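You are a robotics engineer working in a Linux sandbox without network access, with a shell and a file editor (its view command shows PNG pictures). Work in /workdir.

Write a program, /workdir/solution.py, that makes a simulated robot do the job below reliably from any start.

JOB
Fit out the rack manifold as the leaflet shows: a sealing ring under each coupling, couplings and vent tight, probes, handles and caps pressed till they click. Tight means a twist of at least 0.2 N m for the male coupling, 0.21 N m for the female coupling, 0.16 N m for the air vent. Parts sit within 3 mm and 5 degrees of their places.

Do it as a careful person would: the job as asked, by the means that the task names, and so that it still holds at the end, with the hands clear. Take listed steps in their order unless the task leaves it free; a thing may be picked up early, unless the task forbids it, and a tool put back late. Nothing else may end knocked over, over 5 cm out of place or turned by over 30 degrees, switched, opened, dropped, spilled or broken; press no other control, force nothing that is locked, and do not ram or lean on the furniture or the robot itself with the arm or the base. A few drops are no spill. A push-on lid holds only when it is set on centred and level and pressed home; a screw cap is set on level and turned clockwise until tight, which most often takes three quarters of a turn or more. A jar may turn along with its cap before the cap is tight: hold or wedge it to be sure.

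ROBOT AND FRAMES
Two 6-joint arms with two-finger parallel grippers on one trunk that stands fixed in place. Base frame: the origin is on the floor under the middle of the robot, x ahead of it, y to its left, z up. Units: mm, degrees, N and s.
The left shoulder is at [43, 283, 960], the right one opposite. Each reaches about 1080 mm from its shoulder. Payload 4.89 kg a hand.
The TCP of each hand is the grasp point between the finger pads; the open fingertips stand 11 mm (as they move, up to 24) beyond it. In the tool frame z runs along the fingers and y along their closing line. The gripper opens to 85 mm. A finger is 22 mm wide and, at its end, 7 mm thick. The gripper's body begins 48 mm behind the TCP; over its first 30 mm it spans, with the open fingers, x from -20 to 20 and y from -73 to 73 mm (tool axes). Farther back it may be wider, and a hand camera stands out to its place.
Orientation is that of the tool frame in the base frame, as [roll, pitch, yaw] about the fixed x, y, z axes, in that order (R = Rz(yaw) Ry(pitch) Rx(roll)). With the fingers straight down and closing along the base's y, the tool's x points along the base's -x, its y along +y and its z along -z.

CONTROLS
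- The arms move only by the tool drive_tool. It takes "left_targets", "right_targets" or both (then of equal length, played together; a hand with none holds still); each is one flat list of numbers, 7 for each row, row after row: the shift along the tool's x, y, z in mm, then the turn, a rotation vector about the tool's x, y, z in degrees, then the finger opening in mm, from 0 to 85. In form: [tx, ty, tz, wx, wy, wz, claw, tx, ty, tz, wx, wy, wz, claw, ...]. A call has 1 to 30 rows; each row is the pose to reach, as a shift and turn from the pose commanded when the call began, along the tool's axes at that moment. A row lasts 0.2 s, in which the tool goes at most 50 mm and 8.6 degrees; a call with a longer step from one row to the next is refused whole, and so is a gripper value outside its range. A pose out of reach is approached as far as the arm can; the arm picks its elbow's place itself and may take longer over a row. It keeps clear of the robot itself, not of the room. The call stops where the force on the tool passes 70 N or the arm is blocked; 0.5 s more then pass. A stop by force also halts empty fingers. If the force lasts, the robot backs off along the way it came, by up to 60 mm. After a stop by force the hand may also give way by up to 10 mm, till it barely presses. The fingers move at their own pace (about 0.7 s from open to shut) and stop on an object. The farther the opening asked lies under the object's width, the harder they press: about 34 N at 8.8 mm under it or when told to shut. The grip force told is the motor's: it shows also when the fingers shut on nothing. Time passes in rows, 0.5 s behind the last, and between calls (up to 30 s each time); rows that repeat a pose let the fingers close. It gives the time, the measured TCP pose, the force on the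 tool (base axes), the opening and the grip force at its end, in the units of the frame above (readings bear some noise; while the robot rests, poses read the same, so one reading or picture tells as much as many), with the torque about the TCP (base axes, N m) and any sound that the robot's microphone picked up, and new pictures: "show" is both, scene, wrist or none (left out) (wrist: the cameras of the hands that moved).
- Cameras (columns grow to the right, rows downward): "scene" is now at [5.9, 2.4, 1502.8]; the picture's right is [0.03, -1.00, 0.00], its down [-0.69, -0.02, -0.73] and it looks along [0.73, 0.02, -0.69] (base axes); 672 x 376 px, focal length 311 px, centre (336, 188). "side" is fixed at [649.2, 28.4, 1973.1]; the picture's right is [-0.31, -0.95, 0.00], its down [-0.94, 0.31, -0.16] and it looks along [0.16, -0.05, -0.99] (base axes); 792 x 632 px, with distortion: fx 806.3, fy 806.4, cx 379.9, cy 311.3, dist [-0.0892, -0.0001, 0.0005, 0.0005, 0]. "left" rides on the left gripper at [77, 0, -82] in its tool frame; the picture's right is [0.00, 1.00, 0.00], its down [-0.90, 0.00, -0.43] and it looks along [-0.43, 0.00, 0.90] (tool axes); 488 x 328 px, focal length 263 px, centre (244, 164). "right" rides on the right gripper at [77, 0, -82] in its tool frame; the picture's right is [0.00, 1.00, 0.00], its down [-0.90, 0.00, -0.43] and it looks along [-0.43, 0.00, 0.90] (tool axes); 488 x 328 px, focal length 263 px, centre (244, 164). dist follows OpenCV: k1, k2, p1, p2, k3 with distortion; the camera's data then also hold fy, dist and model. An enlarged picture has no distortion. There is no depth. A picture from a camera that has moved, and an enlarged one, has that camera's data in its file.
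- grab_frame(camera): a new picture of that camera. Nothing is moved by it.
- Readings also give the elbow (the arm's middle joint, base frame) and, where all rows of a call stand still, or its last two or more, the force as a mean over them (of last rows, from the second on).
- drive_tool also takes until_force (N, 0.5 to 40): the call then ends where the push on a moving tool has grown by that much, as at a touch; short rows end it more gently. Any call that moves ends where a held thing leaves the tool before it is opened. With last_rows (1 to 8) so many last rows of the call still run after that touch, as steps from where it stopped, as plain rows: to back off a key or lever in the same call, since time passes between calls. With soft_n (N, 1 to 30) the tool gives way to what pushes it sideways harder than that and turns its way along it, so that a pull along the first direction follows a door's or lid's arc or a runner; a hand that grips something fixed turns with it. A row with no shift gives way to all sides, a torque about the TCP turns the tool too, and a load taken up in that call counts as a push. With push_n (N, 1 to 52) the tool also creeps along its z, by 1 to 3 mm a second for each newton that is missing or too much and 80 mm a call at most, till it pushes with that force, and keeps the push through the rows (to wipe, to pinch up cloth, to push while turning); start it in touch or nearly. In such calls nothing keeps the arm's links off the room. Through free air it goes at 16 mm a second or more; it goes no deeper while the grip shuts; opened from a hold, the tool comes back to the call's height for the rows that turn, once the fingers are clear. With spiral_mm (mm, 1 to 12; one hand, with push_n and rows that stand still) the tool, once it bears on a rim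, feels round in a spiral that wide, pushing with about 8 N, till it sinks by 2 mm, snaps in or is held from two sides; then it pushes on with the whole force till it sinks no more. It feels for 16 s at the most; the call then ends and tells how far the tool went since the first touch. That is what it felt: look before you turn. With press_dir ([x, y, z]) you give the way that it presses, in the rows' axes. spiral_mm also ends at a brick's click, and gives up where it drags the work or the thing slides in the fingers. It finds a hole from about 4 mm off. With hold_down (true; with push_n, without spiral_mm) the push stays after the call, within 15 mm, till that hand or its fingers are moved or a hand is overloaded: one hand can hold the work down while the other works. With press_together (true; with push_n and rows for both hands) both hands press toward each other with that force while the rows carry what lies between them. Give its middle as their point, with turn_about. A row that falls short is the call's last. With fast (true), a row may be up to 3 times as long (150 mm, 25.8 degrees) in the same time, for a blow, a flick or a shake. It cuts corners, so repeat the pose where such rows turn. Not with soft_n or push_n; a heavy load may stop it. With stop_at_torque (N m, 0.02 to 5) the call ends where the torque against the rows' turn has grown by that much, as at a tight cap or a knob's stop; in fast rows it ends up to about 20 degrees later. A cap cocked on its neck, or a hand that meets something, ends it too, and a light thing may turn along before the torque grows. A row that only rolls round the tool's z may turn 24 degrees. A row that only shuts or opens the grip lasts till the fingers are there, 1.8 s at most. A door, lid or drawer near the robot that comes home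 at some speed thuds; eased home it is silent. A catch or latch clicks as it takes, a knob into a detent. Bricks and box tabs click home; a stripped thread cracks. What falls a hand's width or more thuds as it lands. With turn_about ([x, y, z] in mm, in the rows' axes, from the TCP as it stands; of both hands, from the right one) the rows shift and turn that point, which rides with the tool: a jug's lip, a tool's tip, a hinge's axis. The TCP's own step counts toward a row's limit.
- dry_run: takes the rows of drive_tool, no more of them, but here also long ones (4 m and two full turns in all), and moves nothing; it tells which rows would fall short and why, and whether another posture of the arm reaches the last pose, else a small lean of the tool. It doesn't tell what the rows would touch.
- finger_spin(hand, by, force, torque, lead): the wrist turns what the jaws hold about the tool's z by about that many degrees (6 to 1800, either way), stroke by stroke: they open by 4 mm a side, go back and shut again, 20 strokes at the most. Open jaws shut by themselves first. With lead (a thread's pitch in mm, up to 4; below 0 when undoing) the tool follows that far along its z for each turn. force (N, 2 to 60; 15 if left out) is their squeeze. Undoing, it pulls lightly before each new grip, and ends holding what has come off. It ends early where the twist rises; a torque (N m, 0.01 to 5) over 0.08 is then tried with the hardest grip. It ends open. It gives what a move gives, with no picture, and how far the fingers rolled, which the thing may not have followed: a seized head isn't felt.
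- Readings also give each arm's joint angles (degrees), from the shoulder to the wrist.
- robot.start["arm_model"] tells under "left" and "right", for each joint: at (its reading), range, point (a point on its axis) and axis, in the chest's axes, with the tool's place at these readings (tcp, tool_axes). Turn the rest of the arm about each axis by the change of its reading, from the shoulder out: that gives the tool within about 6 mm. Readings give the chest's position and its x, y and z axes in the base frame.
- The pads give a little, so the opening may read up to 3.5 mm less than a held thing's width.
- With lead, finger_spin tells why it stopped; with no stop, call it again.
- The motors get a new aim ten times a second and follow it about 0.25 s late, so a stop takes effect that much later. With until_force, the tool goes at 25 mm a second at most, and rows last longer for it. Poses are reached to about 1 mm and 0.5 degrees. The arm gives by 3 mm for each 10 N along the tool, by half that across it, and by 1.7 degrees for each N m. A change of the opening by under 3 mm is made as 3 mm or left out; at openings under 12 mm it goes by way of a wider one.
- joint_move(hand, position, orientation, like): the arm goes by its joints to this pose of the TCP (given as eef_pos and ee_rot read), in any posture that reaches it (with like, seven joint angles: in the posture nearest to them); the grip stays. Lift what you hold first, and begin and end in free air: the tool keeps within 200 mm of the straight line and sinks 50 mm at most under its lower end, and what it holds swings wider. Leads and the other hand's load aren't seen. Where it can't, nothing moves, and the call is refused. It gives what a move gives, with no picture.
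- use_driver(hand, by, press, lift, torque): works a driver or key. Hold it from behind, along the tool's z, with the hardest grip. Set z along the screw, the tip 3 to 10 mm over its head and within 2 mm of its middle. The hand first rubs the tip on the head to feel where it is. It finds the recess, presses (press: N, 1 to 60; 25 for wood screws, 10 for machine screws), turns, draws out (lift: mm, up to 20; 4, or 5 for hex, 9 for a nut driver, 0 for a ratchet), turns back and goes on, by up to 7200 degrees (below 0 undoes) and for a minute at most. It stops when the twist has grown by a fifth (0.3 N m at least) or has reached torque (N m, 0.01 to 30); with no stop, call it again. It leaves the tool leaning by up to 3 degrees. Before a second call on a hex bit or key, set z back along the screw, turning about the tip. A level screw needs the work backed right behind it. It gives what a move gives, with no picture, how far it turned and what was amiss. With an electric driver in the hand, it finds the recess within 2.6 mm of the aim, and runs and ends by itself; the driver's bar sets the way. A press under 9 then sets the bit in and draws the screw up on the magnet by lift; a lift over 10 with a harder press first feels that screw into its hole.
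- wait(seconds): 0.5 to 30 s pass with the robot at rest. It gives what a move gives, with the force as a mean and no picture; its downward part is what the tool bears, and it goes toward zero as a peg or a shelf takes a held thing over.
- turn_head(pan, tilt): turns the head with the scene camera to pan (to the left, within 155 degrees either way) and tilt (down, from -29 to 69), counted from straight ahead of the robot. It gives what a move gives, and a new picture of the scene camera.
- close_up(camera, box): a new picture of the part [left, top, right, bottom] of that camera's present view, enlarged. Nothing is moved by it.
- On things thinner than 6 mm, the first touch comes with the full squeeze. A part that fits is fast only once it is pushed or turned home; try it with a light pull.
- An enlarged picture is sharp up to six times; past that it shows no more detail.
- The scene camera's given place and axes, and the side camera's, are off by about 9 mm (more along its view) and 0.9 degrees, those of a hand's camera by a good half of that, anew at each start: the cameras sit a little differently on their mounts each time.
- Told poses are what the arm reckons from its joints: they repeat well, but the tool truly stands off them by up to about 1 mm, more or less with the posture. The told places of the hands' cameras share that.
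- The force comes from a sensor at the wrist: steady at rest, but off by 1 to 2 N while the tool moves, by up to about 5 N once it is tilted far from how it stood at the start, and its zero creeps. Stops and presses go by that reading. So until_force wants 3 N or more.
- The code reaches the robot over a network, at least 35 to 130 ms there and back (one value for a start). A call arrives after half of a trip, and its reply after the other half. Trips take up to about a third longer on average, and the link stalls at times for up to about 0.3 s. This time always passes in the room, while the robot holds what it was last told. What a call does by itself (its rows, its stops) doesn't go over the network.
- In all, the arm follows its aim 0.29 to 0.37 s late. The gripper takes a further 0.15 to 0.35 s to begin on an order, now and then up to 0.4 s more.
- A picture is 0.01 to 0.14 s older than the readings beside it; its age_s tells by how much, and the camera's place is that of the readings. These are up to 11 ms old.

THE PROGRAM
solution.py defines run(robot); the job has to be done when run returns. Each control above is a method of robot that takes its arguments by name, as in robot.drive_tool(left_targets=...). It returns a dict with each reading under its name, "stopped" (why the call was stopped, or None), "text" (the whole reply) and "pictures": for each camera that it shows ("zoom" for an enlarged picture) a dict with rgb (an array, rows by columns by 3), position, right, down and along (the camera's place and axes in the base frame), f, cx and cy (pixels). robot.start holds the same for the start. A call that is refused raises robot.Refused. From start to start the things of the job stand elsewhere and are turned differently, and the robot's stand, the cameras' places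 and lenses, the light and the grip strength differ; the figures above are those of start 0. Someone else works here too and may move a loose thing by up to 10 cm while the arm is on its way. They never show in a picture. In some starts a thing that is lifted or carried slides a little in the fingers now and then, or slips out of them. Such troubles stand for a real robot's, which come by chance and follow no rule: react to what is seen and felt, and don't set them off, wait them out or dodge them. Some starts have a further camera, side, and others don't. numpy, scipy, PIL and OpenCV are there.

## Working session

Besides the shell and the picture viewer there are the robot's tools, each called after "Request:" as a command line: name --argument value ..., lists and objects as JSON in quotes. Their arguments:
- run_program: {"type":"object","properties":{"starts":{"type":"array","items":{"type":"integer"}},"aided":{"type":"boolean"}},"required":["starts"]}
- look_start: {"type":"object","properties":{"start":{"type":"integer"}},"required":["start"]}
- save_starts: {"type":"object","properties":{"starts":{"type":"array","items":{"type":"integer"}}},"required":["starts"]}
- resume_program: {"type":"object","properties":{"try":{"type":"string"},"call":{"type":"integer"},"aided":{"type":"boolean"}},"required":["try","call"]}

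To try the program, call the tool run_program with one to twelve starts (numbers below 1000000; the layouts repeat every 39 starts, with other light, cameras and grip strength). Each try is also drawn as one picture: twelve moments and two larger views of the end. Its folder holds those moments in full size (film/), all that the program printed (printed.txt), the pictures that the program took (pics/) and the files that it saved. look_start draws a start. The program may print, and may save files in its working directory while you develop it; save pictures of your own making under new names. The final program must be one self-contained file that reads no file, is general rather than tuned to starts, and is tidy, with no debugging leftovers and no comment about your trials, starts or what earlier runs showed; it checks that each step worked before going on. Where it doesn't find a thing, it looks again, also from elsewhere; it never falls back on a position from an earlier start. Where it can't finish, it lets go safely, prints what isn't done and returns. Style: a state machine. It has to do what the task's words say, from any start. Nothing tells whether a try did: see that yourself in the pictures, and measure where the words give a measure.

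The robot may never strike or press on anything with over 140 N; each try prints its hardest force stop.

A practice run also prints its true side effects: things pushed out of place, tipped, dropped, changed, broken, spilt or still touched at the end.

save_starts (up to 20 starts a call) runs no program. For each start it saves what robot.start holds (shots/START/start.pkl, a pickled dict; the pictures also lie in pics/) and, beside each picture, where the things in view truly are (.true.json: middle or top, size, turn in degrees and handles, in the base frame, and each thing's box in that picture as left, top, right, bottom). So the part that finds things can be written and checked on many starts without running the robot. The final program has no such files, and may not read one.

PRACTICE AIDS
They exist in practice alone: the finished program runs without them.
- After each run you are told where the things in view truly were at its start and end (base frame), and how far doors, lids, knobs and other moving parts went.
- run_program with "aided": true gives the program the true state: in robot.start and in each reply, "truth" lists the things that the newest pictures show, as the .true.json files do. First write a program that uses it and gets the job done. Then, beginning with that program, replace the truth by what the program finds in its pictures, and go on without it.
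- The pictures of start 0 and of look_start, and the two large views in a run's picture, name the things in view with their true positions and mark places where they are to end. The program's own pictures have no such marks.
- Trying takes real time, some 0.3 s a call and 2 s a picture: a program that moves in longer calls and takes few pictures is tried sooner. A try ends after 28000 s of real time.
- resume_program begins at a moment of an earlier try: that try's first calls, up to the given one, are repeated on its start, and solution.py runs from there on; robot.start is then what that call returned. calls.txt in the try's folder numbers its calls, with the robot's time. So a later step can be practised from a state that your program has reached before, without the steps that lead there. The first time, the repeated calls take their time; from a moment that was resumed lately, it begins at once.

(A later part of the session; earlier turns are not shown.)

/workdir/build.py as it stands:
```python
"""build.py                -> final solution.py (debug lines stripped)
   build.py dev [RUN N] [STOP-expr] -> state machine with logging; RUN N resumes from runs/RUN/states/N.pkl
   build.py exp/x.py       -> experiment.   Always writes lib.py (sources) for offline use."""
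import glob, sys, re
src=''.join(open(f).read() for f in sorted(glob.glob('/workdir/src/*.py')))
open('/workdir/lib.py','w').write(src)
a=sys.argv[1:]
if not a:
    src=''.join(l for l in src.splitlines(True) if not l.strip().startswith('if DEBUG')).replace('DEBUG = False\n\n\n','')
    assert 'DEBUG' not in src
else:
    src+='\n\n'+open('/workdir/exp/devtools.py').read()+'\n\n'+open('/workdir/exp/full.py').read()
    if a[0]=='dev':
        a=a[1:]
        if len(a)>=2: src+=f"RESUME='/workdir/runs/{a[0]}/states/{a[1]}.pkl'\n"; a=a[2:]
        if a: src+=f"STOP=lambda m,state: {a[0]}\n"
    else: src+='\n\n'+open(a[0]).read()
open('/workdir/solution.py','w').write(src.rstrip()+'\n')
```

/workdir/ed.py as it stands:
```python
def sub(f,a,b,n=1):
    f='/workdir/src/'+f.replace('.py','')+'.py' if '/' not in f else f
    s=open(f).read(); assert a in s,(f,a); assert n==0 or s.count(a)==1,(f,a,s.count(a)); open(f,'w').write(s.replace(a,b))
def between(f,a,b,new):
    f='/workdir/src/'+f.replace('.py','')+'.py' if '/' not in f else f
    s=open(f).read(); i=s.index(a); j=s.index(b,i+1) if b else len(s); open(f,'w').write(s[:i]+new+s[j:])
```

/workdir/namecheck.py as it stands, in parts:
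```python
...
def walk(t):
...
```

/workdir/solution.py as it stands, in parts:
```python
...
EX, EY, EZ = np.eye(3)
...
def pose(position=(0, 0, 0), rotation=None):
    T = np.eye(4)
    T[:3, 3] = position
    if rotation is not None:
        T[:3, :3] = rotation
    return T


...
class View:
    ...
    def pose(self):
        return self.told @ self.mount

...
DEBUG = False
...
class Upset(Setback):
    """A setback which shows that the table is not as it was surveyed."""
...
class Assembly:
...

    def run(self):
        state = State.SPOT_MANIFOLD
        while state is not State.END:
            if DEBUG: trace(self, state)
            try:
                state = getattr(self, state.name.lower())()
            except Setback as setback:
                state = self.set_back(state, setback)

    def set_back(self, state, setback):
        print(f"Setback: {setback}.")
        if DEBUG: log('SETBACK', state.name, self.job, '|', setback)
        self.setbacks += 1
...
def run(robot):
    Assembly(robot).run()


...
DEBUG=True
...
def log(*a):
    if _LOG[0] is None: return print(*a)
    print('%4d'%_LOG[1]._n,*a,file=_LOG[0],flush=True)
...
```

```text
  File "solution.py", line 1635, in touch_level
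    error = touch_down(arm, T, 10)
  File "solution.py", line 1623, in touch_down
    if not arm.feel(shifted(T, -give * EZ), 4, 1.2):
           ~~~~~~~~^^^^^^^^^^^^^^^^^^^^^^^^^^^^^^^^
  File "solution.py", line 1402, in feel
    stop = self.drive(self.rows_to(start, goal, step), until_force=force)
  File "solution.py", line 1312, in drive
    deeper = self.pose[:3, 3] - self.GIVE * options["push_n"] * EZ
                                            ~~~~~~~^^^^^^^^^^
KeyError: 'push_n'

start 94: the program crashed; ended at 66 s after 54 calls; force stops 0; side effects: none; picture: runs/037_start94/film.png
truly, at the start (base frame, mm): rack manifold middle [805.0, -18.0, 777.0], turned -90.0 degrees; small sealing ring middle [707.0, 233.0, 761.0], turned -87.0 degrees; large sealing ring middle [704.0, 288.0, 761.0], turned -87.0 degrees; small sealing ring middle [769.0, 236.0, 761.0], turned -87.0 degrees; large sealing ring middle [766.0, 291.0, 761.0], turned -87.0 degrees; male coupling middle [672.0, -76.0, 752.0], turned -17.0 degrees; small dust cap middle [986.0, -403.0, 750.0], turned -136.0 degrees; female coupling middle [663.0, -131.0, 754.0], turned -41.0 degrees; large dust cap middle [799.0, -460.0, 747.0], turned 121.0 degrees; temperature probe middle [652.0, 264.0, 750.0], turned -175.0 degrees; valve handle middle [919.0, 172.0, 747.0], turned 95.0 degrees; male coupling middle [946.0, -6.0, 752.0], turned -23.0 degrees; small dust cap middle [872.0, -223.0, 751.0], turned -3.0 degrees; female coupling middle [667.0, -288.0, 754.0], turned 169.0 degrees; large dust cap middle [927.0, -181.0, 747.0], turned -35.0 degrees; temperature probe middle [603.0, 231.0, 749.0], turned 46.0 degrees
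truly, at the end (base frame, mm): rack manifold middle [805.0, -18.0, 777.0], turned -90.0 degrees; small sealing ring middle [707.0, 233.0, 761.0], turned -87.0 degrees; large sealing ring middle [704.0, 288.0, 761.0], turned -87.0 degrees; small sealing ring middle [769.0, 236.0, 761.0], turned -87.0 degrees; large sealing ring middle [766.0, 291.0, 761.0], turned -87.0 degrees; male coupling middle [672.0, -76.0, 752.0], turned -17.0 degrees; small dust cap middle [986.0, -403.0, 750.0], turned -136.0 degrees; female coupling middle [663.0, -131.0, 754.0], turned -41.0 degrees; large dust cap middle [799.0, -460.0, 747.0], turned 121.0 degrees; temperature probe middle [652.0, 264.0, 750.0], turned -175.0 degrees; valve handle middle [919.0, 172.0, 747.0], turned 95.0 degrees; male coupling middle [946.0, -6.0, 752.0], turned -23.0 degrees; small dust cap middle [872.0, -223.0, 751.0], turned -3.0 degrees; female coupling middle [667.0, -288.0, 754.0], turned 169.0 degrees; large dust cap middle [927.0, -181.0, 747.0], turned -35.0 degrees; temperature probe middle [603.0, 231.0, 749.0], turned 46.0 degrees
Traceback (most recent call last):
  File "solution.py", line 2981, in run
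    with contextlib.redirect_stdout(io.StringIO()): m.run()
                                                    ~~~~~^^
  File "solution.py", line 2504, in run
    state = getattr(self, state.name.lower())()
  File "solution.py", line 2580, in calibrate
    self.findings[arm] = calibrate(self.use(arm))
                         ~~~~~~~~~^^^^^^^^^^^^^^^
  File "solution.py", line 1676, in calibrate
    touched = touch_level(arm)
  File "solution.py", line 1635, in touch_level
    error = touch_down(arm, T, 10)
  File "solution.py", line 1623, in touch_down
    if not arm.feel(shifted(T, -give * EZ), 4, 1.2):
           ~~~~~~~~^^^^^^^^^^^^^^^^^^^^^^^^^^^^^^^^
  File "solution.py", line 1402, in feel
    stop = self.drive(self.rows_to(start, goal, step), until_force=force)
  File "solution.py", line 1312, in drive
    deeper = self.pose[:3, 3] - self.GIVE * options["push_n"] * EZ
                                            ~~~~~~~^^^^^^^^^^
KeyError: 'push_n'

start 95: the program crashed; ended at 57 s after 41 calls; force stops 0; side effects: none; picture: runs/037_start95/film.png
truly, at the start (base frame, mm): rack manifold middle [710.0, 43.0, 777.0], turned 1.0 degrees; small sealing ring middle [737.0, 286.0, 761.0], turned -92.0 degrees; large sealing ring middle [739.0, 341.0, 761.0], turned -92.0 degrees; small sealing ring middle [799.0, 284.0, 761.0], turned -92.0 degrees; large sealing ring middle [801.0, 339.0, 761.0], turned -92.0 degrees; male coupling middle [905.0, -351.0, 752.0], turned -22.0 degrees; small dust cap middle [801.0, -362.0, 750.0], turned -109.0 degrees; female coupling middle [668.0, -98.0, 754.0], turned -118.0 degrees; large dust cap middle [708.0, -243.0, 757.0], turned -114.0 degrees; temperature probe middle [660.0, 293.0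, 749.0], turned 134.0 degrees; valve handle middle [921.0, 292.0, 747.0], turned -77.0 degrees; male coupling middle [932.0, -167.0, 752.0], turned -166.0 degrees; small dust cap middle [649.0, -296.0, 750.0], turned -20.0 degrees; female coupling middle [913.0, -240.0, 759.0], turned 18.0 degrees; large dust cap middle [723.0, -328.0, 754.0], turned 18.0 degrees; temperature probe middle [955.0, 78.0, 749.0], turned -65.0 degrees
truly, at the end (base frame, mm): rack manifold middle [710.0, 43.0, 777.0], turned 1.0 degrees; small sealing ring middle [737.0, 286.0, 761.0], turned -92.0 degrees; large sealing ring middle [739.0, 341.0, 761.0], turned -92.0 degrees; small sealing ring middle [799.0, 284.0, 761.0], turned -92.0 degrees; large sealing ring middle [801.0, 339.0, 761.0], turned -92.0 degrees; male coupling middle [905.0, -351.0, 752.0], turned -22.0 degrees; small dust cap middle [801.0, -362.0, 750.0], turned -109.0 degrees; female coupling middle [668.0, -98.0, 754.0], turned -118.0 degrees; large dust cap middle [708.0, -243.0, 757.0], turned -114.0 degrees; temperature probe middle [660.0, 293.0, 749.0], turned 134.0 degrees; valve handle middle [921.0, 292.0, 747.0], turned -77.0 degrees; male coupling middle [932.0, -167.0, 752.0], turned -166.0 degrees; small dust cap middle [649.0, -296.0, 750.0], turned -20.0 degrees; female coupling middle [913.0, -240.0, 759.0], turned 18.0 degrees; large dust cap middle [723.0, -328.0, 754.0], turned 18.0 degrees; temperature probe middle [955.0, 78.0, 749.0], turned -65.0 degrees
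Traceback (most recent call last):
  File "solution.py", line 2981, in run
    with contextlib.redirect_stdout(io.StringIO()): m.run()
                                                    ~~~~~^^
  File "solution.py", line 2504, in run
    state = getattr(self, state.name.lower())()
  File "solution.py", line 2580, in calibrate
    self.findings[arm] = calibrate(self.use(arm))
                         ~~~~~~~~~^^^^^^^^^^^^^^^
  File "solution.py", line 1676, in calibrate
    touched = touch_level(arm)
  File "solution.py", line 1635, in touch_level
    error = touch_down(arm, T, 10)
  File "solution.py", line 1623, in touch_down
    if not arm.feel(shifted(T, -give * EZ), 4, 1.2):
           ~~~~~~~~^^^^^^^^^^^^^^^^^^^^^^^^^^^^^^^^
  File "solution.py", line 1402, in feel
    stop = self.drive(self.rows_to(start, goal, step), until_force=force)
  File "solution.py", line 1312, in drive
    deeper = self.pose[:3, 3] - self.GIVE * options["push_n"] * EZ
                                            ~~~~~~~^^^^^^^^^^
KeyError: 'push_n'

start 96: the program crashed; ended at 63 s after 45 calls; force stops 0; side effects: none; picture: runs/037_start96/film.png
truly, at the start (base frame, mm): rack manifold middle [706.0, 76.0, 777.0], turned -153.0 degrees; small sealing ring middle [737.0, 373.0, 761.0], turned -99.0 degrees; large sealing ring middle [746.0, 427.0, 761.0], turned -99.0 degrees; small sealing ring middle [799.0, 363.0, 761.0], turned -99.0 degrees; large sealing ring middle [807.0, 417.0, 761.0], turned -99.0 degrees; male coupling middle [873.0, -119.0, 762.0], turned 103.0 degrees; small dust cap middle [944.0, -72.0, 750.0], turned 86.0 degrees; female coupling middle [933.0, 80.0, 754.0], turned -95.0 degrees; large dust cap middle [756.0, -300.0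, 747.0], turned -1.0 degrees; temperature probe middle [634.0, 344.0, 749.0], turned 39.0 degrees; valve handle middle [648.0, 271.0, 747.0], turned -40.0 degrees; male coupling middle [925.0, 27.0, 752.0], turned -147.0 degrees; small dust cap middle [929.0, -170.0, 750.0], turned 30.0 degrees; female coupling middle [936.0, -296.0, 754.0], turned 139.0 degrees; large dust cap middle [864.0, -269.0, 757.0], turned 17.0 degrees; temperature probe middle [845.0, 343.0, 759.0], turned 128.0 degrees
truly, at the end (base frame, mm): rack manifold middle [706.0, 76.0, 777.0], turned -153.0 degrees; small sealing ring middle [737.0, 373.0, 761.0], turned -99.0 degrees; large sealing ring middle [746.0, 427.0, 761.0], turned -99.0 degrees; small sealing ring middle [799.0, 363.0, 761.0], turned -99.0 degrees; large sealing ring middle [807.0, 417.0, 761.0], turned -99.0 degrees; male coupling middle [873.0, -119.0, 762.0], turned 103.0 degrees; small dust cap middle [944.0, -72.0, 750.0], turned 86.0 degrees; female coupling middle [933.0, 80.0, 754.0], turned -95.0 degrees; large dust cap middle [756.0, -300.0, 747.0], turned -1.0 degrees; temperature probe middle [634.0, 344.0, 749.0], turned 39.0 degrees; valve handle middle [648.0, 271.0, 747.0], turned -40.0 degrees; male coupling middle [925.0, 27.0, 752.0], turned -147.0 degrees; small dust cap middle [929.0, -170.0, 750.0], turned 30.0 degrees; female coupling middle [936.0, -296.0, 754.0], turned 139.0 degrees; large dust cap middle [864.0, -269.0, 757.0], turned 17.0 degrees; temperature probe middle [845.0, 343.0, 759.0], turned 128.0 degrees
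Traceback (most recent call last):
  File "solution.py", line 2981, in run
    with contextlib.redirect_stdout(io.StringIO()): m.run()
                                                    ~~~~~^^
  File "solution.py", line 2504, in run
    state = getattr(self, state.name.lower())()
  File "solution.py", line 2580, in calibrate
    self.findings[arm] = calibrate(self.use(arm))
                         ~~~~~~~~~^^^^^^^^^^^^^^^
  File "solution.py", line 1676, in calibrate
    touched = touch_level(arm)
  File "solution.py", line 1635, in touch_level
    error = touch_down(arm, T, 10)
  File "solution.py", line 1623, in touch_down
    if not arm.feel(shifted(T, -give * EZ), 4, 1.2):
           ~~~~~~~~^^^^^^^^^^^^^^^^^^^^^^^^^^^^^^^^
  File "solution.py", line 1402, in feel
    stop = self.drive(self.rows_to(start, goal, step), until_force=force)
  File "solution.py", line 1312, in drive
    deeper = self.pose[:3, 3] - self.GIVE * options["push_n"] * EZ
                                            ~~~~~~~^^^^^^^^^^
KeyError: 'push_n'

start 97: the program crashed; ended at 63 s after 55 calls; force stops 0; side effects: mf base is still touched; picture: runs/037_start97/film.png
truly, at the start (base frame, mm): rack manifold middle [779.0, -32.0, 777.0], turned -90.0 degrees; small sealing ring middle [743.0, 202.0, 761.0], turned -90.0 degrees; large sealing ring middle [743.0, 257.0, 761.0], turned -90.0 degrees; small sealing ring middle [805.0, 203.0, 761.0], turned -90.0 degrees; large sealing ring middle [805.0, 258.0, 761.0], turned -90.0 degrees; male coupling middle [917.0, -383.0, 752.0], turned -12.0 degrees; small dust cap middle [626.0, -49.0, 750.0], turned 44.0 degrees; female coupling middle [665.0, -213.0, 755.0], turned 81.0 degrees; large dust cap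 middle [594.0, -334.0, 747.0], turned 84.0 degrees; temperature probe middle [884.0, 342.0, 759.0], turned 98.0 degrees; valve handle middle [667.0, 337.0, 747.0], turned 143.0 degrees; male coupling middle [825.0, -255.0, 762.0], turned 7.0 degrees; small dust cap middle [578.0, -388.0, 750.0], turned -24.0 degrees; female coupling middle [805.0, -433.0, 754.0], turned 88.0 degrees; large dust cap middle [917.0, -168.0, 747.0], turned -26.0 degrees; temperature probe middle [898.0, 258.0, 759.0], turned 0.0 degrees
truly, at the end (base frame, mm): rack manifold middle [779.0, -32.0, 777.0], turned -90.0 degrees; small sealing ring middle [743.0, 202.0, 761.0], turned -90.0 degrees; large sealing ring middle [743.0, 257.0, 761.0], turned -90.0 degrees; small sealing ring middle [805.0, 203.0, 761.0], turned -90.0 degrees; large sealing ring middle [805.0, 258.0, 761.0], turned -90.0 degrees; male coupling middle [917.0, -383.0, 752.0], turned -12.0 degrees; small dust cap middle [626.0, -49.0, 750.0], turned 44.0 degrees; female coupling middle [665.0, -213.0, 755.0], turned 81.0 degrees; large dust cap middle [594.0, -334.0, 747.0], turned 84.0 degrees; temperature probe middle [884.0, 342.0, 759.0], turned 98.0 degrees; valve handle middle [667.0, 337.0, 747.0], turned 143.0 degrees; male coupling middle [825.0, -255.0, 762.0], turned 7.0 degrees; small dust cap middle [578.0, -388.0, 750.0], turned -24.0 degrees; female coupling middle [805.0, -433.0, 754.0], turned 88.0 degrees; large dust cap middle [917.0, -168.0, 747.0], turned -26.0 degrees; temperature probe middle [898.0, 258.0, 759.0], turned 0.0 degrees
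Traceback (most recent call last):
  File "solution.py", line 2981, in run
    with contextlib.redirect_stdout(io.StringIO()): m.run()
                                                    ~~~~~^^
  File "solution.py", line 2504, in run
    state = getattr(self, state.name.lower())()
  File "solution.py", line 2580, in calibrate
    self.findings[arm] = calibrate(self.use(arm))
                         ~~~~~~~~~^^^^^^^^^^^^^^^
  File "solution.py", line 1676, in calibrate
    touched = touch_level(arm)
  File "solution.py", line 1635, in touch_level
    error = touch_down(arm, T, 10)
  File "solution.py", line 1623, in touch_down
    if not arm.feel(shifted(T, -give * EZ), 4, 1.2):
           ~~~~~~~~^^^^^^^^^^^^^^^^^^^^^^^^^^^^^^^^
  File "solution.py", line 1402, in feel
    stop = self.drive(self.rows_to(start, goal, step), until_force=force)
  File "solution.py", line 1312, in drive
    deeper = self.pose[:3, 3] - self.GIVE * options["push_n"] * EZ
                                            ~~~~~~~^^^^^^^^^^
KeyError: 'push_n'

start 98: the program crashed; ended at 88 s after 61 calls; force stops 0; side effects: none; picture: runs/037_start98/film.png
truly, at the start (base frame, mm): rack manifold middle [790.0, -83.0, 777.0], turned -90.0 degrees; small sealing ring middle [754.0, 157.0, 761.0], turned -95.0 degrees; large sealing ring middle [758.0, 211.0, 761.0], turned -95.0 degrees; small sealing ring middle [816.0, 151.0, 761.0], turned -95.0 degrees; large sealing ring middle [820.0, 206.0, 761.0], turned -95.0 degrees; male coupling middle [690.0, -502.0, 752.0], turned -33.0 degrees; small dust cap middle [670.0, -222.0, 750.0], turned -92.0 degrees; female coupling middle [909.0, -223.0, 754.0], turned 47.0 degrees; large dust cap middle [891.0, -500.0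, 747.0], turned 171.0 degrees; temperature probe middle [650.0, -9.0, 749.0], turned 120.0 degrees; valve handle middle [944.0, 285.0, 747.0], turned 153.0 degrees; male coupling middle [988.0, -198.0, 752.0], turned -66.0 degrees; small dust cap middle [972.0, -326.0, 750.0], turned -50.0 degrees; female coupling middle [654.0, -436.0, 754.0], turned -125.0 degrees; large dust cap middle [923.0, -382.0, 747.0], turned -51.0 degrees; temperature probe middle [924.0, 173.0, 751.0], turned -35.0 degrees
truly, at the end (base frame, mm): rack manifold middle [790.0, -83.0, 777.0], turned -90.0 degrees; small sealing ring middle [754.0, 157.0, 761.0], turned -95.0 degrees; large sealing ring middle [758.0, 211.0, 761.0], turned -95.0 degrees; small sealing ring middle [816.0, 151.0, 761.0], turned -95.0 degrees; large sealing ring middle [820.0, 206.0, 761.0], turned -95.0 degrees; male coupling middle [690.0, -502.0, 752.0], turned -33.0 degrees; small dust cap middle [670.0, -222.0, 750.0], turned -92.0 degrees; female coupling middle [909.0, -223.0, 754.0], turned 47.0 degrees; large dust cap middle [891.0, -500.0, 747.0], turned 171.0 degrees; temperature probe middle [650.0, -9.0, 749.0], turned 120.0 degrees; valve handle middle [944.0, 285.0, 747.0], turned 153.0 degrees; male coupling middle [988.0, -198.0, 752.0], turned -66.0 degrees; small dust cap middle [972.0, -326.0, 750.0], turned -50.0 degrees; female coupling middle [654.0, -436.0, 754.0], turned -125.0 degrees; large dust cap middle [923.0, -382.0, 747.0], turned -51.0 degrees; temperature probe middle [924.0, 173.0, 751.0], turned -35.0 degrees
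Traceback (most recent call last):
  File "solution.py", line 2981, in run
    with contextlib.redirect_stdout(io.StringIO()): m.run()
                                                    ~~~~~^^
  File "solution.py", line 2504, in run
    state = getattr(self, state.name.lower())()
  File "solution.py", line 2580, in calibrate
    self.findings[arm] = calibrate(self.use(arm))
                         ~~~~~~~~~^^^^^^^^^^^^^^^
  File "solution.py", line 1676, in calibrate
    touched = touch_level(arm)
  File "solution.py", line 1635, in touch_level
    error = touch_down(arm, T, 10)
  File "solution.py", line 1623, in touch_down
    if not arm.feel(shifted(T, -give * EZ), 4, 1.2):
           ~~~~~~~~^^^^^^^^^^^^^^^^^^^^^^^^^^^^^^^^
  File "solution.py", line 1402, in feel
    stop = self.drive(self.rows_to(start, goal, step), until_force=force)
  File "solution.py", line 1312, in drive
    deeper = self.pose[:3, 3] - self.GIVE * options["push_n"] * EZ
                                            ~~~~~~~^^^^^^^^^^
KeyError: 'push_n'
```

```bash
cd /workdir; sed -n 1,215p src/h_arm.py | sed -n '6,52p;140,215p'
```

```text
class Setback(Exception):
    """A step did not work out; the state machine decides how to go on."""


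class Upset(Setback):
    """A setback which shows that the table is not as it was surveyed."""


class Link:
    """Passes calls to the robot, keeps its newest readings and notes a click."""

    def __init__(self, robot):
        self.robot = robot
        self.readings = dict(robot.start)
        self.has_clicked = False

    def call(self, control, **arguments):
        try:
            reply = getattr(self.robot, control)(**arguments)
        except self.robot.Refused as refusal:
            raise Setback(f"{control} was refused: {refusal}") from None
        self.readings.update(reply)
        self.has_clicked |= "snap" in str(reply.get("heard"))
        if DEBUG and reply.get("heard"): log('  heard', reply["heard"])
        return reply


class Camera:
    def __init__(self, link, name):
        self.link, self.name = link, name
        self.mount = np.eye(4)
        self.whole = View(link.robot.start["pictures"][name])
        self.balance = colour_balance(self.whole.rgb)

    def told(self):
        return self.whole.told

    def develop(self, picture):
        return View(picture, self.mount, self.balance)

    def outlook(self, told=None):
        """The camera's whole field as it stands now, without taking a picture."""
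        view = copy.copy(self.whole)
        view.told, view.mount = self.told() if told is None else told, self.mount
        return view

    def picture(self):
        self.aim, self.claw = self.pose, min(self.opening, 85.0)
        return reply

    def astray(self):
        """Whether the hand's position, and whether its turn, differ from the aim by more than the arm gives."""
        miss, give = untwist(inverse(self.aim) @ self.pose), self.GIVE * max(norm(self.force) - 3, 0)
        return norm(miss[:3]) > 2.0 + give + self.lead, norm(miss[3:]) > 1.0 + give

    def drive(self, poses, claw=None, **options):
        """Plays these poses as rows; returns why they were stopped, or None."""
        self.claw = self.claw if claw is None else float(np.clip(claw, 0, 85))
        poses = list(poses)
        while True:
            rows = [untwist(inverse(self.corrected(self.aim, -1)) @ self.corrected(p, -1)) for p in poses[:self.ROWS]]
            count = next((k for k, row in enumerate(rows) if k and norm(row[3:]) > 150), len(rows))
            targets = np.c_[rows[:count], np.full(count, self.claw)].ravel().tolist()
            stop = self.link.call("drive_tool", **{f"{self.name}_targets": targets}, **options)["stopped"]
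            self.aim, poses = poses[count - 1], poses[count:]
            self.lead *= norm(rows[count - 1][:3]) < 12
            if stop or "push_n" in options:
                deeper = self.pose[:3, 3] - self.GIVE * options["push_n"] * EZ
                self.aim = self.pose if stop else pose(deeper, self.aim[:3, :3])
                return stop
            if any(self.astray()):
                self.rest()
                goal, (shifted_off, turned_off) = self.aim, self.astray()
                self.aim = pose((self.pose if shifted_off else goal)[:3, 3],
                                (self.pose if turned_off else goal)[:3, :3])
                if len(self.rows_to(self.aim, goal, 15.0)) > 1:
                    return "it fell short of its goal"
            if not poses:
                return None
            poses = self.rows_to(self.aim, poses[0]) + poses[1:]

    def play(self, rows, claw=None):
        """Rows through free air, until the hand rests at the last of them."""
        goal = rows[-1]
        for _ in range(3):
            stop = self.drive(rows + [goal], claw)
            if stop:
                trouble = Upset if "force" in stop or "blocked" in stop else Setback
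                raise trouble(f"the {self.name} arm was stopped: {stop}")
            if np.allclose(self.aim, goal):
                return
            rows = self.rows_to(self.aim, goal)
        raise Setback(f"the {self.name} arm does not reach its goal")

    def push(self, force, rows=5, **options):
        """Presses straight down with this force, then eases off; returns why it was stopped, or None."""
        stop = self.drive([self.aim] * rows, push_n=force, press_dir=(-self.aim[2, :3]).tolist(), **options)
        if not stop:
            self.drive([shifted(self.aim, self.GIVE * force * EZ)])
        return stop

    def press(self, force):
        """Presses down and lifts off again; returns why it was stopped, or None.

        It gives way sideways, since the arm's bending would push the work outward.
        """
        start = self.pose
        stop = self.drive([self.aim] * 8, push_n=force, press_dir=(-self.aim[2, :3]).tolist(), soft_n=1)
        if not stop:
            self.aim = shifted(self.pose, force * (0.1 * self.inward(start) - 0.5 * EZ))
        if DEBUG: log('  press', force, 'z %.1f' % self.pose[2, 3], self.force, untwist(inverse(start) @ self.pose))
        lifted = shifted(start, (self.pose[2, 3] - start[2, 3] + 2) * EZ)
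        self.drive([lifted] * 3)
        self.aim = self.pose
        self.settle(lifted)
        return stop

    def rows_to(self, start, goal, step=ROW_MM):
        change = untwist(inverse(start) @ goal)
        count = math.ceil(max(norm(change[:3]) / step, norm(change[3:]) / self.ROW_DEGREES, 1) - 0.01)
        return [start @ twist(change * k / count) for k in range(1, count + 1)]

    def rows_through(self, goals, step=ROW_MM):
```

```bash
cd /workdir && python3 build.py && python3 - <<'E'
import ast,difflib
def flat(p):
    t=ast.parse(open(p).read())
    for n in ast.walk(t):
        if isinstance(n,(ast.FunctionDef,ast.ClassDef,ast.Module)) and ast.get_docstring(n): n.body=n.body[1:] or [ast.Pass()]
    return ast.unparse(t).splitlines()
for l in difflib.unified_diff(flat('/tmp/before.py'),flat('solution.py'),n=0,lineterm=''):
    if not l.startswith(('@@','---','+++')): print(l[0],l[1:].strip()[:150])
E
sed -n 222,245p src/j_survey.py; grep -n "def room" -A16 src/h_arm.py
```

```text
- score, count = (score + weight * np.nansum(gain, 1), count + weight * (0.7 * np.isfinite(gain) + 0.3).sum(1))
+ score = score + weight * np.nansum(gain, 1)
+ count = count + weight * (0.7 * np.isfinite(gain) + 0.3).sum(1)
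- ups = [EZ, -EZ] + ([EY, -EY] if part.kind is HANDLE else [] if part.kind in (MALE, FEMALE) else [unit(up * (1, 1, 0))])
+ sides = [EY, -EY] if part.kind is HANDLE else [] if part.kind in (MALE, FEMALE) else [unit(up * (1, 1, 0))]
+ ups = [EZ, -EZ] + sides
- self.aim = self.pose if stop else pose(self.pose[:3, 3] - self.GIVE * options['push_n'] * EZ, self.aim[:3, :3])
+ deeper = self.pose[:3, 3] - self.GIVE * options['push_n'] * EZ
+ self.aim = self.pose if stop else pose(deeper, self.aim[:3, :3])
- raise (Upset if 'force' in stop or 'blocked' in stop else Setback)(f'the {self.name} arm was stopped: {stop}')
+ trouble = Upset if 'force' in stop or 'blocked' in stop else Setback
+ raise trouble(f'the {self.name} arm was stopped: {stop}')
- points = [shape.skin(spacing) for shape in shapes] + ([apply(load.pose, load.shape.skin(spacing / 2))] if load else [])
+ points = [shape.skin(spacing) for shape in shapes]
+ points += [apply(load.pose, load.shape.skin(spacing / 2))] if load else []
- at, support = find_rims(view, centre, port.rims, reach, hidden_from(view, centre, world.known(world.manifold)))
+ hidden = hidden_from(view, centre, world.known(world.manifold))
+ at, support = find_rims(view, centre, port.rims, reach, hidden)
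- rows, columns = np.nonzero(ndimage.binary_opening(mosaic(views, 'table', world.level, *world.AREA, 5.0) > 0.5, iterations=3))
+ bare = mosaic(views, 'table', world.level, *world.AREA, 5.0) > 0.5
+ rows, columns = np.nonzero(ndimage.binary_opening(bare, iterations=3))
- world.fixtures += [fitted('carton', CARTON, T) for T in spot_faces(world, views, 'tan', 63, CARTON.high[:2], quarter, 4)]
+ cartons = spot_faces(world, views, 'tan', 63, CARTON.high[:2], quarter, 4)
+ world.fixtures += [fitted('carton', CARTON, T) for T in cartons]
- touching = (np.minimum(11 - abs(p[:, 0] - u), np.minimum(depth - p[:, 2], 37 - depth + p[:, 2])) / 4).clip(0, 1)
+ on_pad = np.minimum(11 - abs(p[:, 0] - u), np.minimum(depth - p[:, 2], 37 - depth + p[:, 2]))
+ touching = (on_pad / 4).clip(0, 1)
- blocked = ((abs(w[:, 0] - u) < 12.2) & (depth - w[:, 2] > -1.2)).any(1) | (depth[:, 0] - (skin @ R)[:, 2].min() > 48)
+ blocked = ((abs(w[:, 0] - u) < 12.2) & (depth - w[:, 2] > -1.2)).any(1)
+ blocked |= depth[:, 0] - (skin @ R)[:, 2].min() > 48
- fingers, links, body = ((in_tool @ shape.corners.T).min(1) + heights for shape in (finger_shape(round(hold.width)), link_shape(round(min(hold.width + 
+ shapes = (finger_shape(round(hold.width)), link_shape(round(min(hold.width + 14, 85))), hand_shape())
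+ fingers, links, body = ((in_tool @ shape.corners.T).min(1) + heights for shape in shapes)
- best = best_pick(arm, part, hold, grips, ups, np.where(usable, costs, np.inf), onward, best.cost if best else np.inf) or best
+ bound = best.cost if best else np.inf
+ best = best_pick(arm, part, hold, grips, ups, np.where(usable, costs, np.inf), onward, bound) or best
- carrier = job.needs.part if job.kind in CAPS else Thing('valve', VALVE, world.manifold.pose @ pose((port.x, port.y, 0)))
+ valve = Thing('valve', VALVE, world.manifold.pose @ pose((port.x, port.y, 0)))
+ carrier = job.needs.part if job.kind in CAPS else valve
def find_fixtures(world, views):
    """Finds the trays, the cartons and the leaflet."""
    def fitted(name, shape, T):
        sights = [(v, hidden_from(v, T[:3, 3], [world.manifold])) for v in views
                  if v.shows(apply(T, shape.corners)).mean() > 0.3]
        outline = Shape(shape.pieces[0])
        return Thing(name, shape, refine(outline, T, sights, FLAT, (8, 6, 4, 3)))

    bare = mosaic(views, "table", world.level, *world.AREA, 5.0) > 0.5
    rows, columns = np.nonzero(ndimage.binary_opening(bare, iterations=3))
    world.table = ConvexHull(world.AREA[0] + 5.0 * np.c_[columns, rows]).equations
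    quarter = np.arange(-45, 45, 3.0)
    trays = sorted(spot_faces(world, views, "black", 10, (95, 87), quarter, 2), key=lambda T: -T[1, 3])
    world.fixtures = [fitted("tray", RING_TRAY if T[1, 3] > world.manifold.middle[1] else SOCKET_TRAY, T)
                      for T in trays]
    cartons = spot_faces(world, views, "tan", 63, CARTON.high[:2], quarter, 4)
    world.fixtures += [fitted("carton", CARTON, T) for T in cartons]
    world.fixtures += [Thing("leaflet", LEAFLET, T @ pose((-20, 0, 0)))
                       for T in spot_faces(world, views, "white", 0, (20, 210), np.arange(-20, 20.1, 1.0), 1, True)]


def inspect(arm, point):
    """Looks closely at a place from two sides and takes stock of the parts there."""
    world, views = arm.world, []
278:    def room(self, poses, opening, things, load=None, spacing=14.0, fingers=True, table=True):
279-        """The least distance of the arm, its hand and a load from the table and the things, for each pose."""
280-        shapes = [hand_shape(), link_shape(round(opening))] + [finger_shape(round(opening))] * fingers
281-        points = [shape.skin(spacing) for shape in shapes]
282-        points += [apply(load.pose, load.shape.skin(spacing / 2))] if load else []
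283-        placed = carried(poses, np.vstack(points))
284-        joints = self.model.solve(poses)[2]
285-        along = np.array([(1, 0, 0, 0), (0, 1, 0, 0), (0, 0, 1, 0),
286-                          (0, 0, 0.8, 0.2), (0, 0, 0.6, 0.4), (0, 0, 0.3, 0.7)])
287-        links = self.world.clearance(along @ joints, things, 95.0) - 68
288-        hand = (self.world.clearance if table else self.world.gaps)(placed, things)
289-        return np.minimum(hand.min(-1), links.min(-1))
290-
291-    def lifted(self, T):
292-        """Poses within reach over this one, from the lowest up."""
293-        for height in (0, 50, 100, 170, 260):
294-            options = [shifted(T, height * EZ + back * self.inward(T)) for back in (0, 30, 70, 130) if back <= height]
```

```bash
cd /workdir && cat > e_tmp.py <<'E'
from ed import *
sub('h_arm',"""            if stop or "push_n" in options:
                deeper = self.pose[:3, 3] - self.GIVE * options["push_n"] * EZ
                self.aim = self.pose if stop else pose(deeper, self.aim[:3, :3])
                return stop
""","""            if stop:
                self.aim = self.pose
                return stop
            if "push_n" in options:
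                self.aim = pose(self.pose[:3, 3] - self.GIVE * options["push_n"] * EZ, self.aim[:3, :3])
                return None
""")
sub('n_machine',"""    def run(self):
        state""","""    def run(self):
        \"\"\"Whatever goes wrong leads on through RECOVER or FINISH, so that the hands never stay on the work.\"\"\"
        state""")
sub('n_machine',"""                state = self.set_back(state, setback)
""","""                state = self.set_back(state, setback)
            except Exception as error:
                if DEBUG: log('CRASH', __import__('traceback').format_exc())
                state = self.set_back(state, Upset(f"{state.name} ended with {error!r}"))
""")
sub('n_machine',"""            except Setback as setback:
                print(f"The {arm.name} arm stays where it is: {setback}.")
""","""            except Exception as error:
                print(f"The {arm.name} arm stays where it is: {error}.")
""")
E
python3 e_tmp.py && python3 build.py && python3 namecheck.py | grep undefined; python3 build.py dev x y "m.jobs[0].done" && sed -i '/^RESUME=.\/workdir\/runs\/x/d' solution.py && tail -2 solution.py | cut -c1-100
```

```text
undefined self in top
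    print('left:',[str(j) for j in m.jobs if not j.done][:3],'setbacks',m.setbacks)
STOP=lambda m,state: m.jobs[0].done
```

Request:
run_program --starts '[87]'

```text
start 87: the program ran to its end; ended at 339 s after 278 calls; force stops 0; side effects: none; picture: runs/038_start87/film.png
truly, at the start (base frame, mm): rack manifold middle [790.0, 17.0, 777.0], turned -90.0 degrees; small sealing ring middle [748.0, 269.0, 761.0], turned -90.0 degrees; large sealing ring middle [748.0, 324.0, 761.0], turned -90.0 degrees; small sealing ring middle [810.0, 269.0, 761.0], turned -90.0 degrees; large sealing ring middle [810.0, 324.0, 761.0], turned -90.0 degrees; male coupling middle [664.0, -166.0, 752.0], turned -45.0 degrees; small dust cap middle [963.0, 33.0, 750.0], turned 8.0 degrees; female coupling middle [755.0, -182.0, 762.0], turned 89.0 degrees; large dust cap middle [642.0, -414.0, 747.0], turned -91.0 degrees; temperature probe middle [924.0, 214.0, 749.0], turned 139.0 degrees; valve handle middle [657.0, 242.0, 747.0], turned -152.0 degrees; male coupling middle [655.0, 21.0, 752.0], turned 3.0 degrees; small dust cap middle [674.0, -62.0, 750.0], turned 84.0 degrees; female coupling middle [877.0, -196.0, 764.0], turned -174.0 degrees; large dust cap middle [948.0, -176.0, 747.0], turned 71.0 degrees; temperature probe middle [948.0, -7.0, 749.0], turned 173.0 degrees
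truly, at the end (base frame, mm): rack manifold middle [790.0, 17.0, 777.0], turned -90.0 degrees; small sealing ring middle [748.0, 269.0, 761.0], turned -90.0 degrees; large sealing ring middle [748.0, 324.0, 761.0], turned -90.0 degrees; small sealing ring middle [832.0, 45.0, 806.0], turned -105.0 degrees; large sealing ring middle [810.0, 324.0, 761.0], turned -90.0 degrees; male coupling middle [664.0, -166.0, 752.0], turned -45.0 degrees; small dust cap middle [963.0, 33.0, 750.0], turned 8.0 degrees; female coupling middle [755.0, -182.0, 762.0], turned 90.0 degrees; large dust cap middle [642.0, -414.0, 747.0], turned -91.0 degrees; temperature probe middle [924.0, 214.0, 749.0], turned 139.0 degrees; valve handle middle [657.0, 242.0, 747.0], turned -152.0 degrees; male coupling middle [655.0, 21.0, 752.0], turned 3.0 degrees; small dust cap middle [674.0, -62.0, 750.0], turned 84.0 degrees; female coupling middle [877.0, -196.0, 764.0], turned -174.0 degrees; large dust cap middle [948.0, -176.0, 747.0], turned 71.0 degrees; temperature probe middle [948.0, -7.0, 749.0], turned 173.0 degrees
left: ['green small ring on the supply bar', 'orange large ring on the return bar', 'orange large ring on the supply bar'] setbacks 0
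```

```bash
cd /workdir && python3 build.py dev && tail -1 solution.py | cut -c1-60 && rm -rf exp/src_037 exp/src_039 && cp -r src exp/src_039
```

```text
    print('left:',[str(j) for j in m.jobs if not j.done][:3]
```

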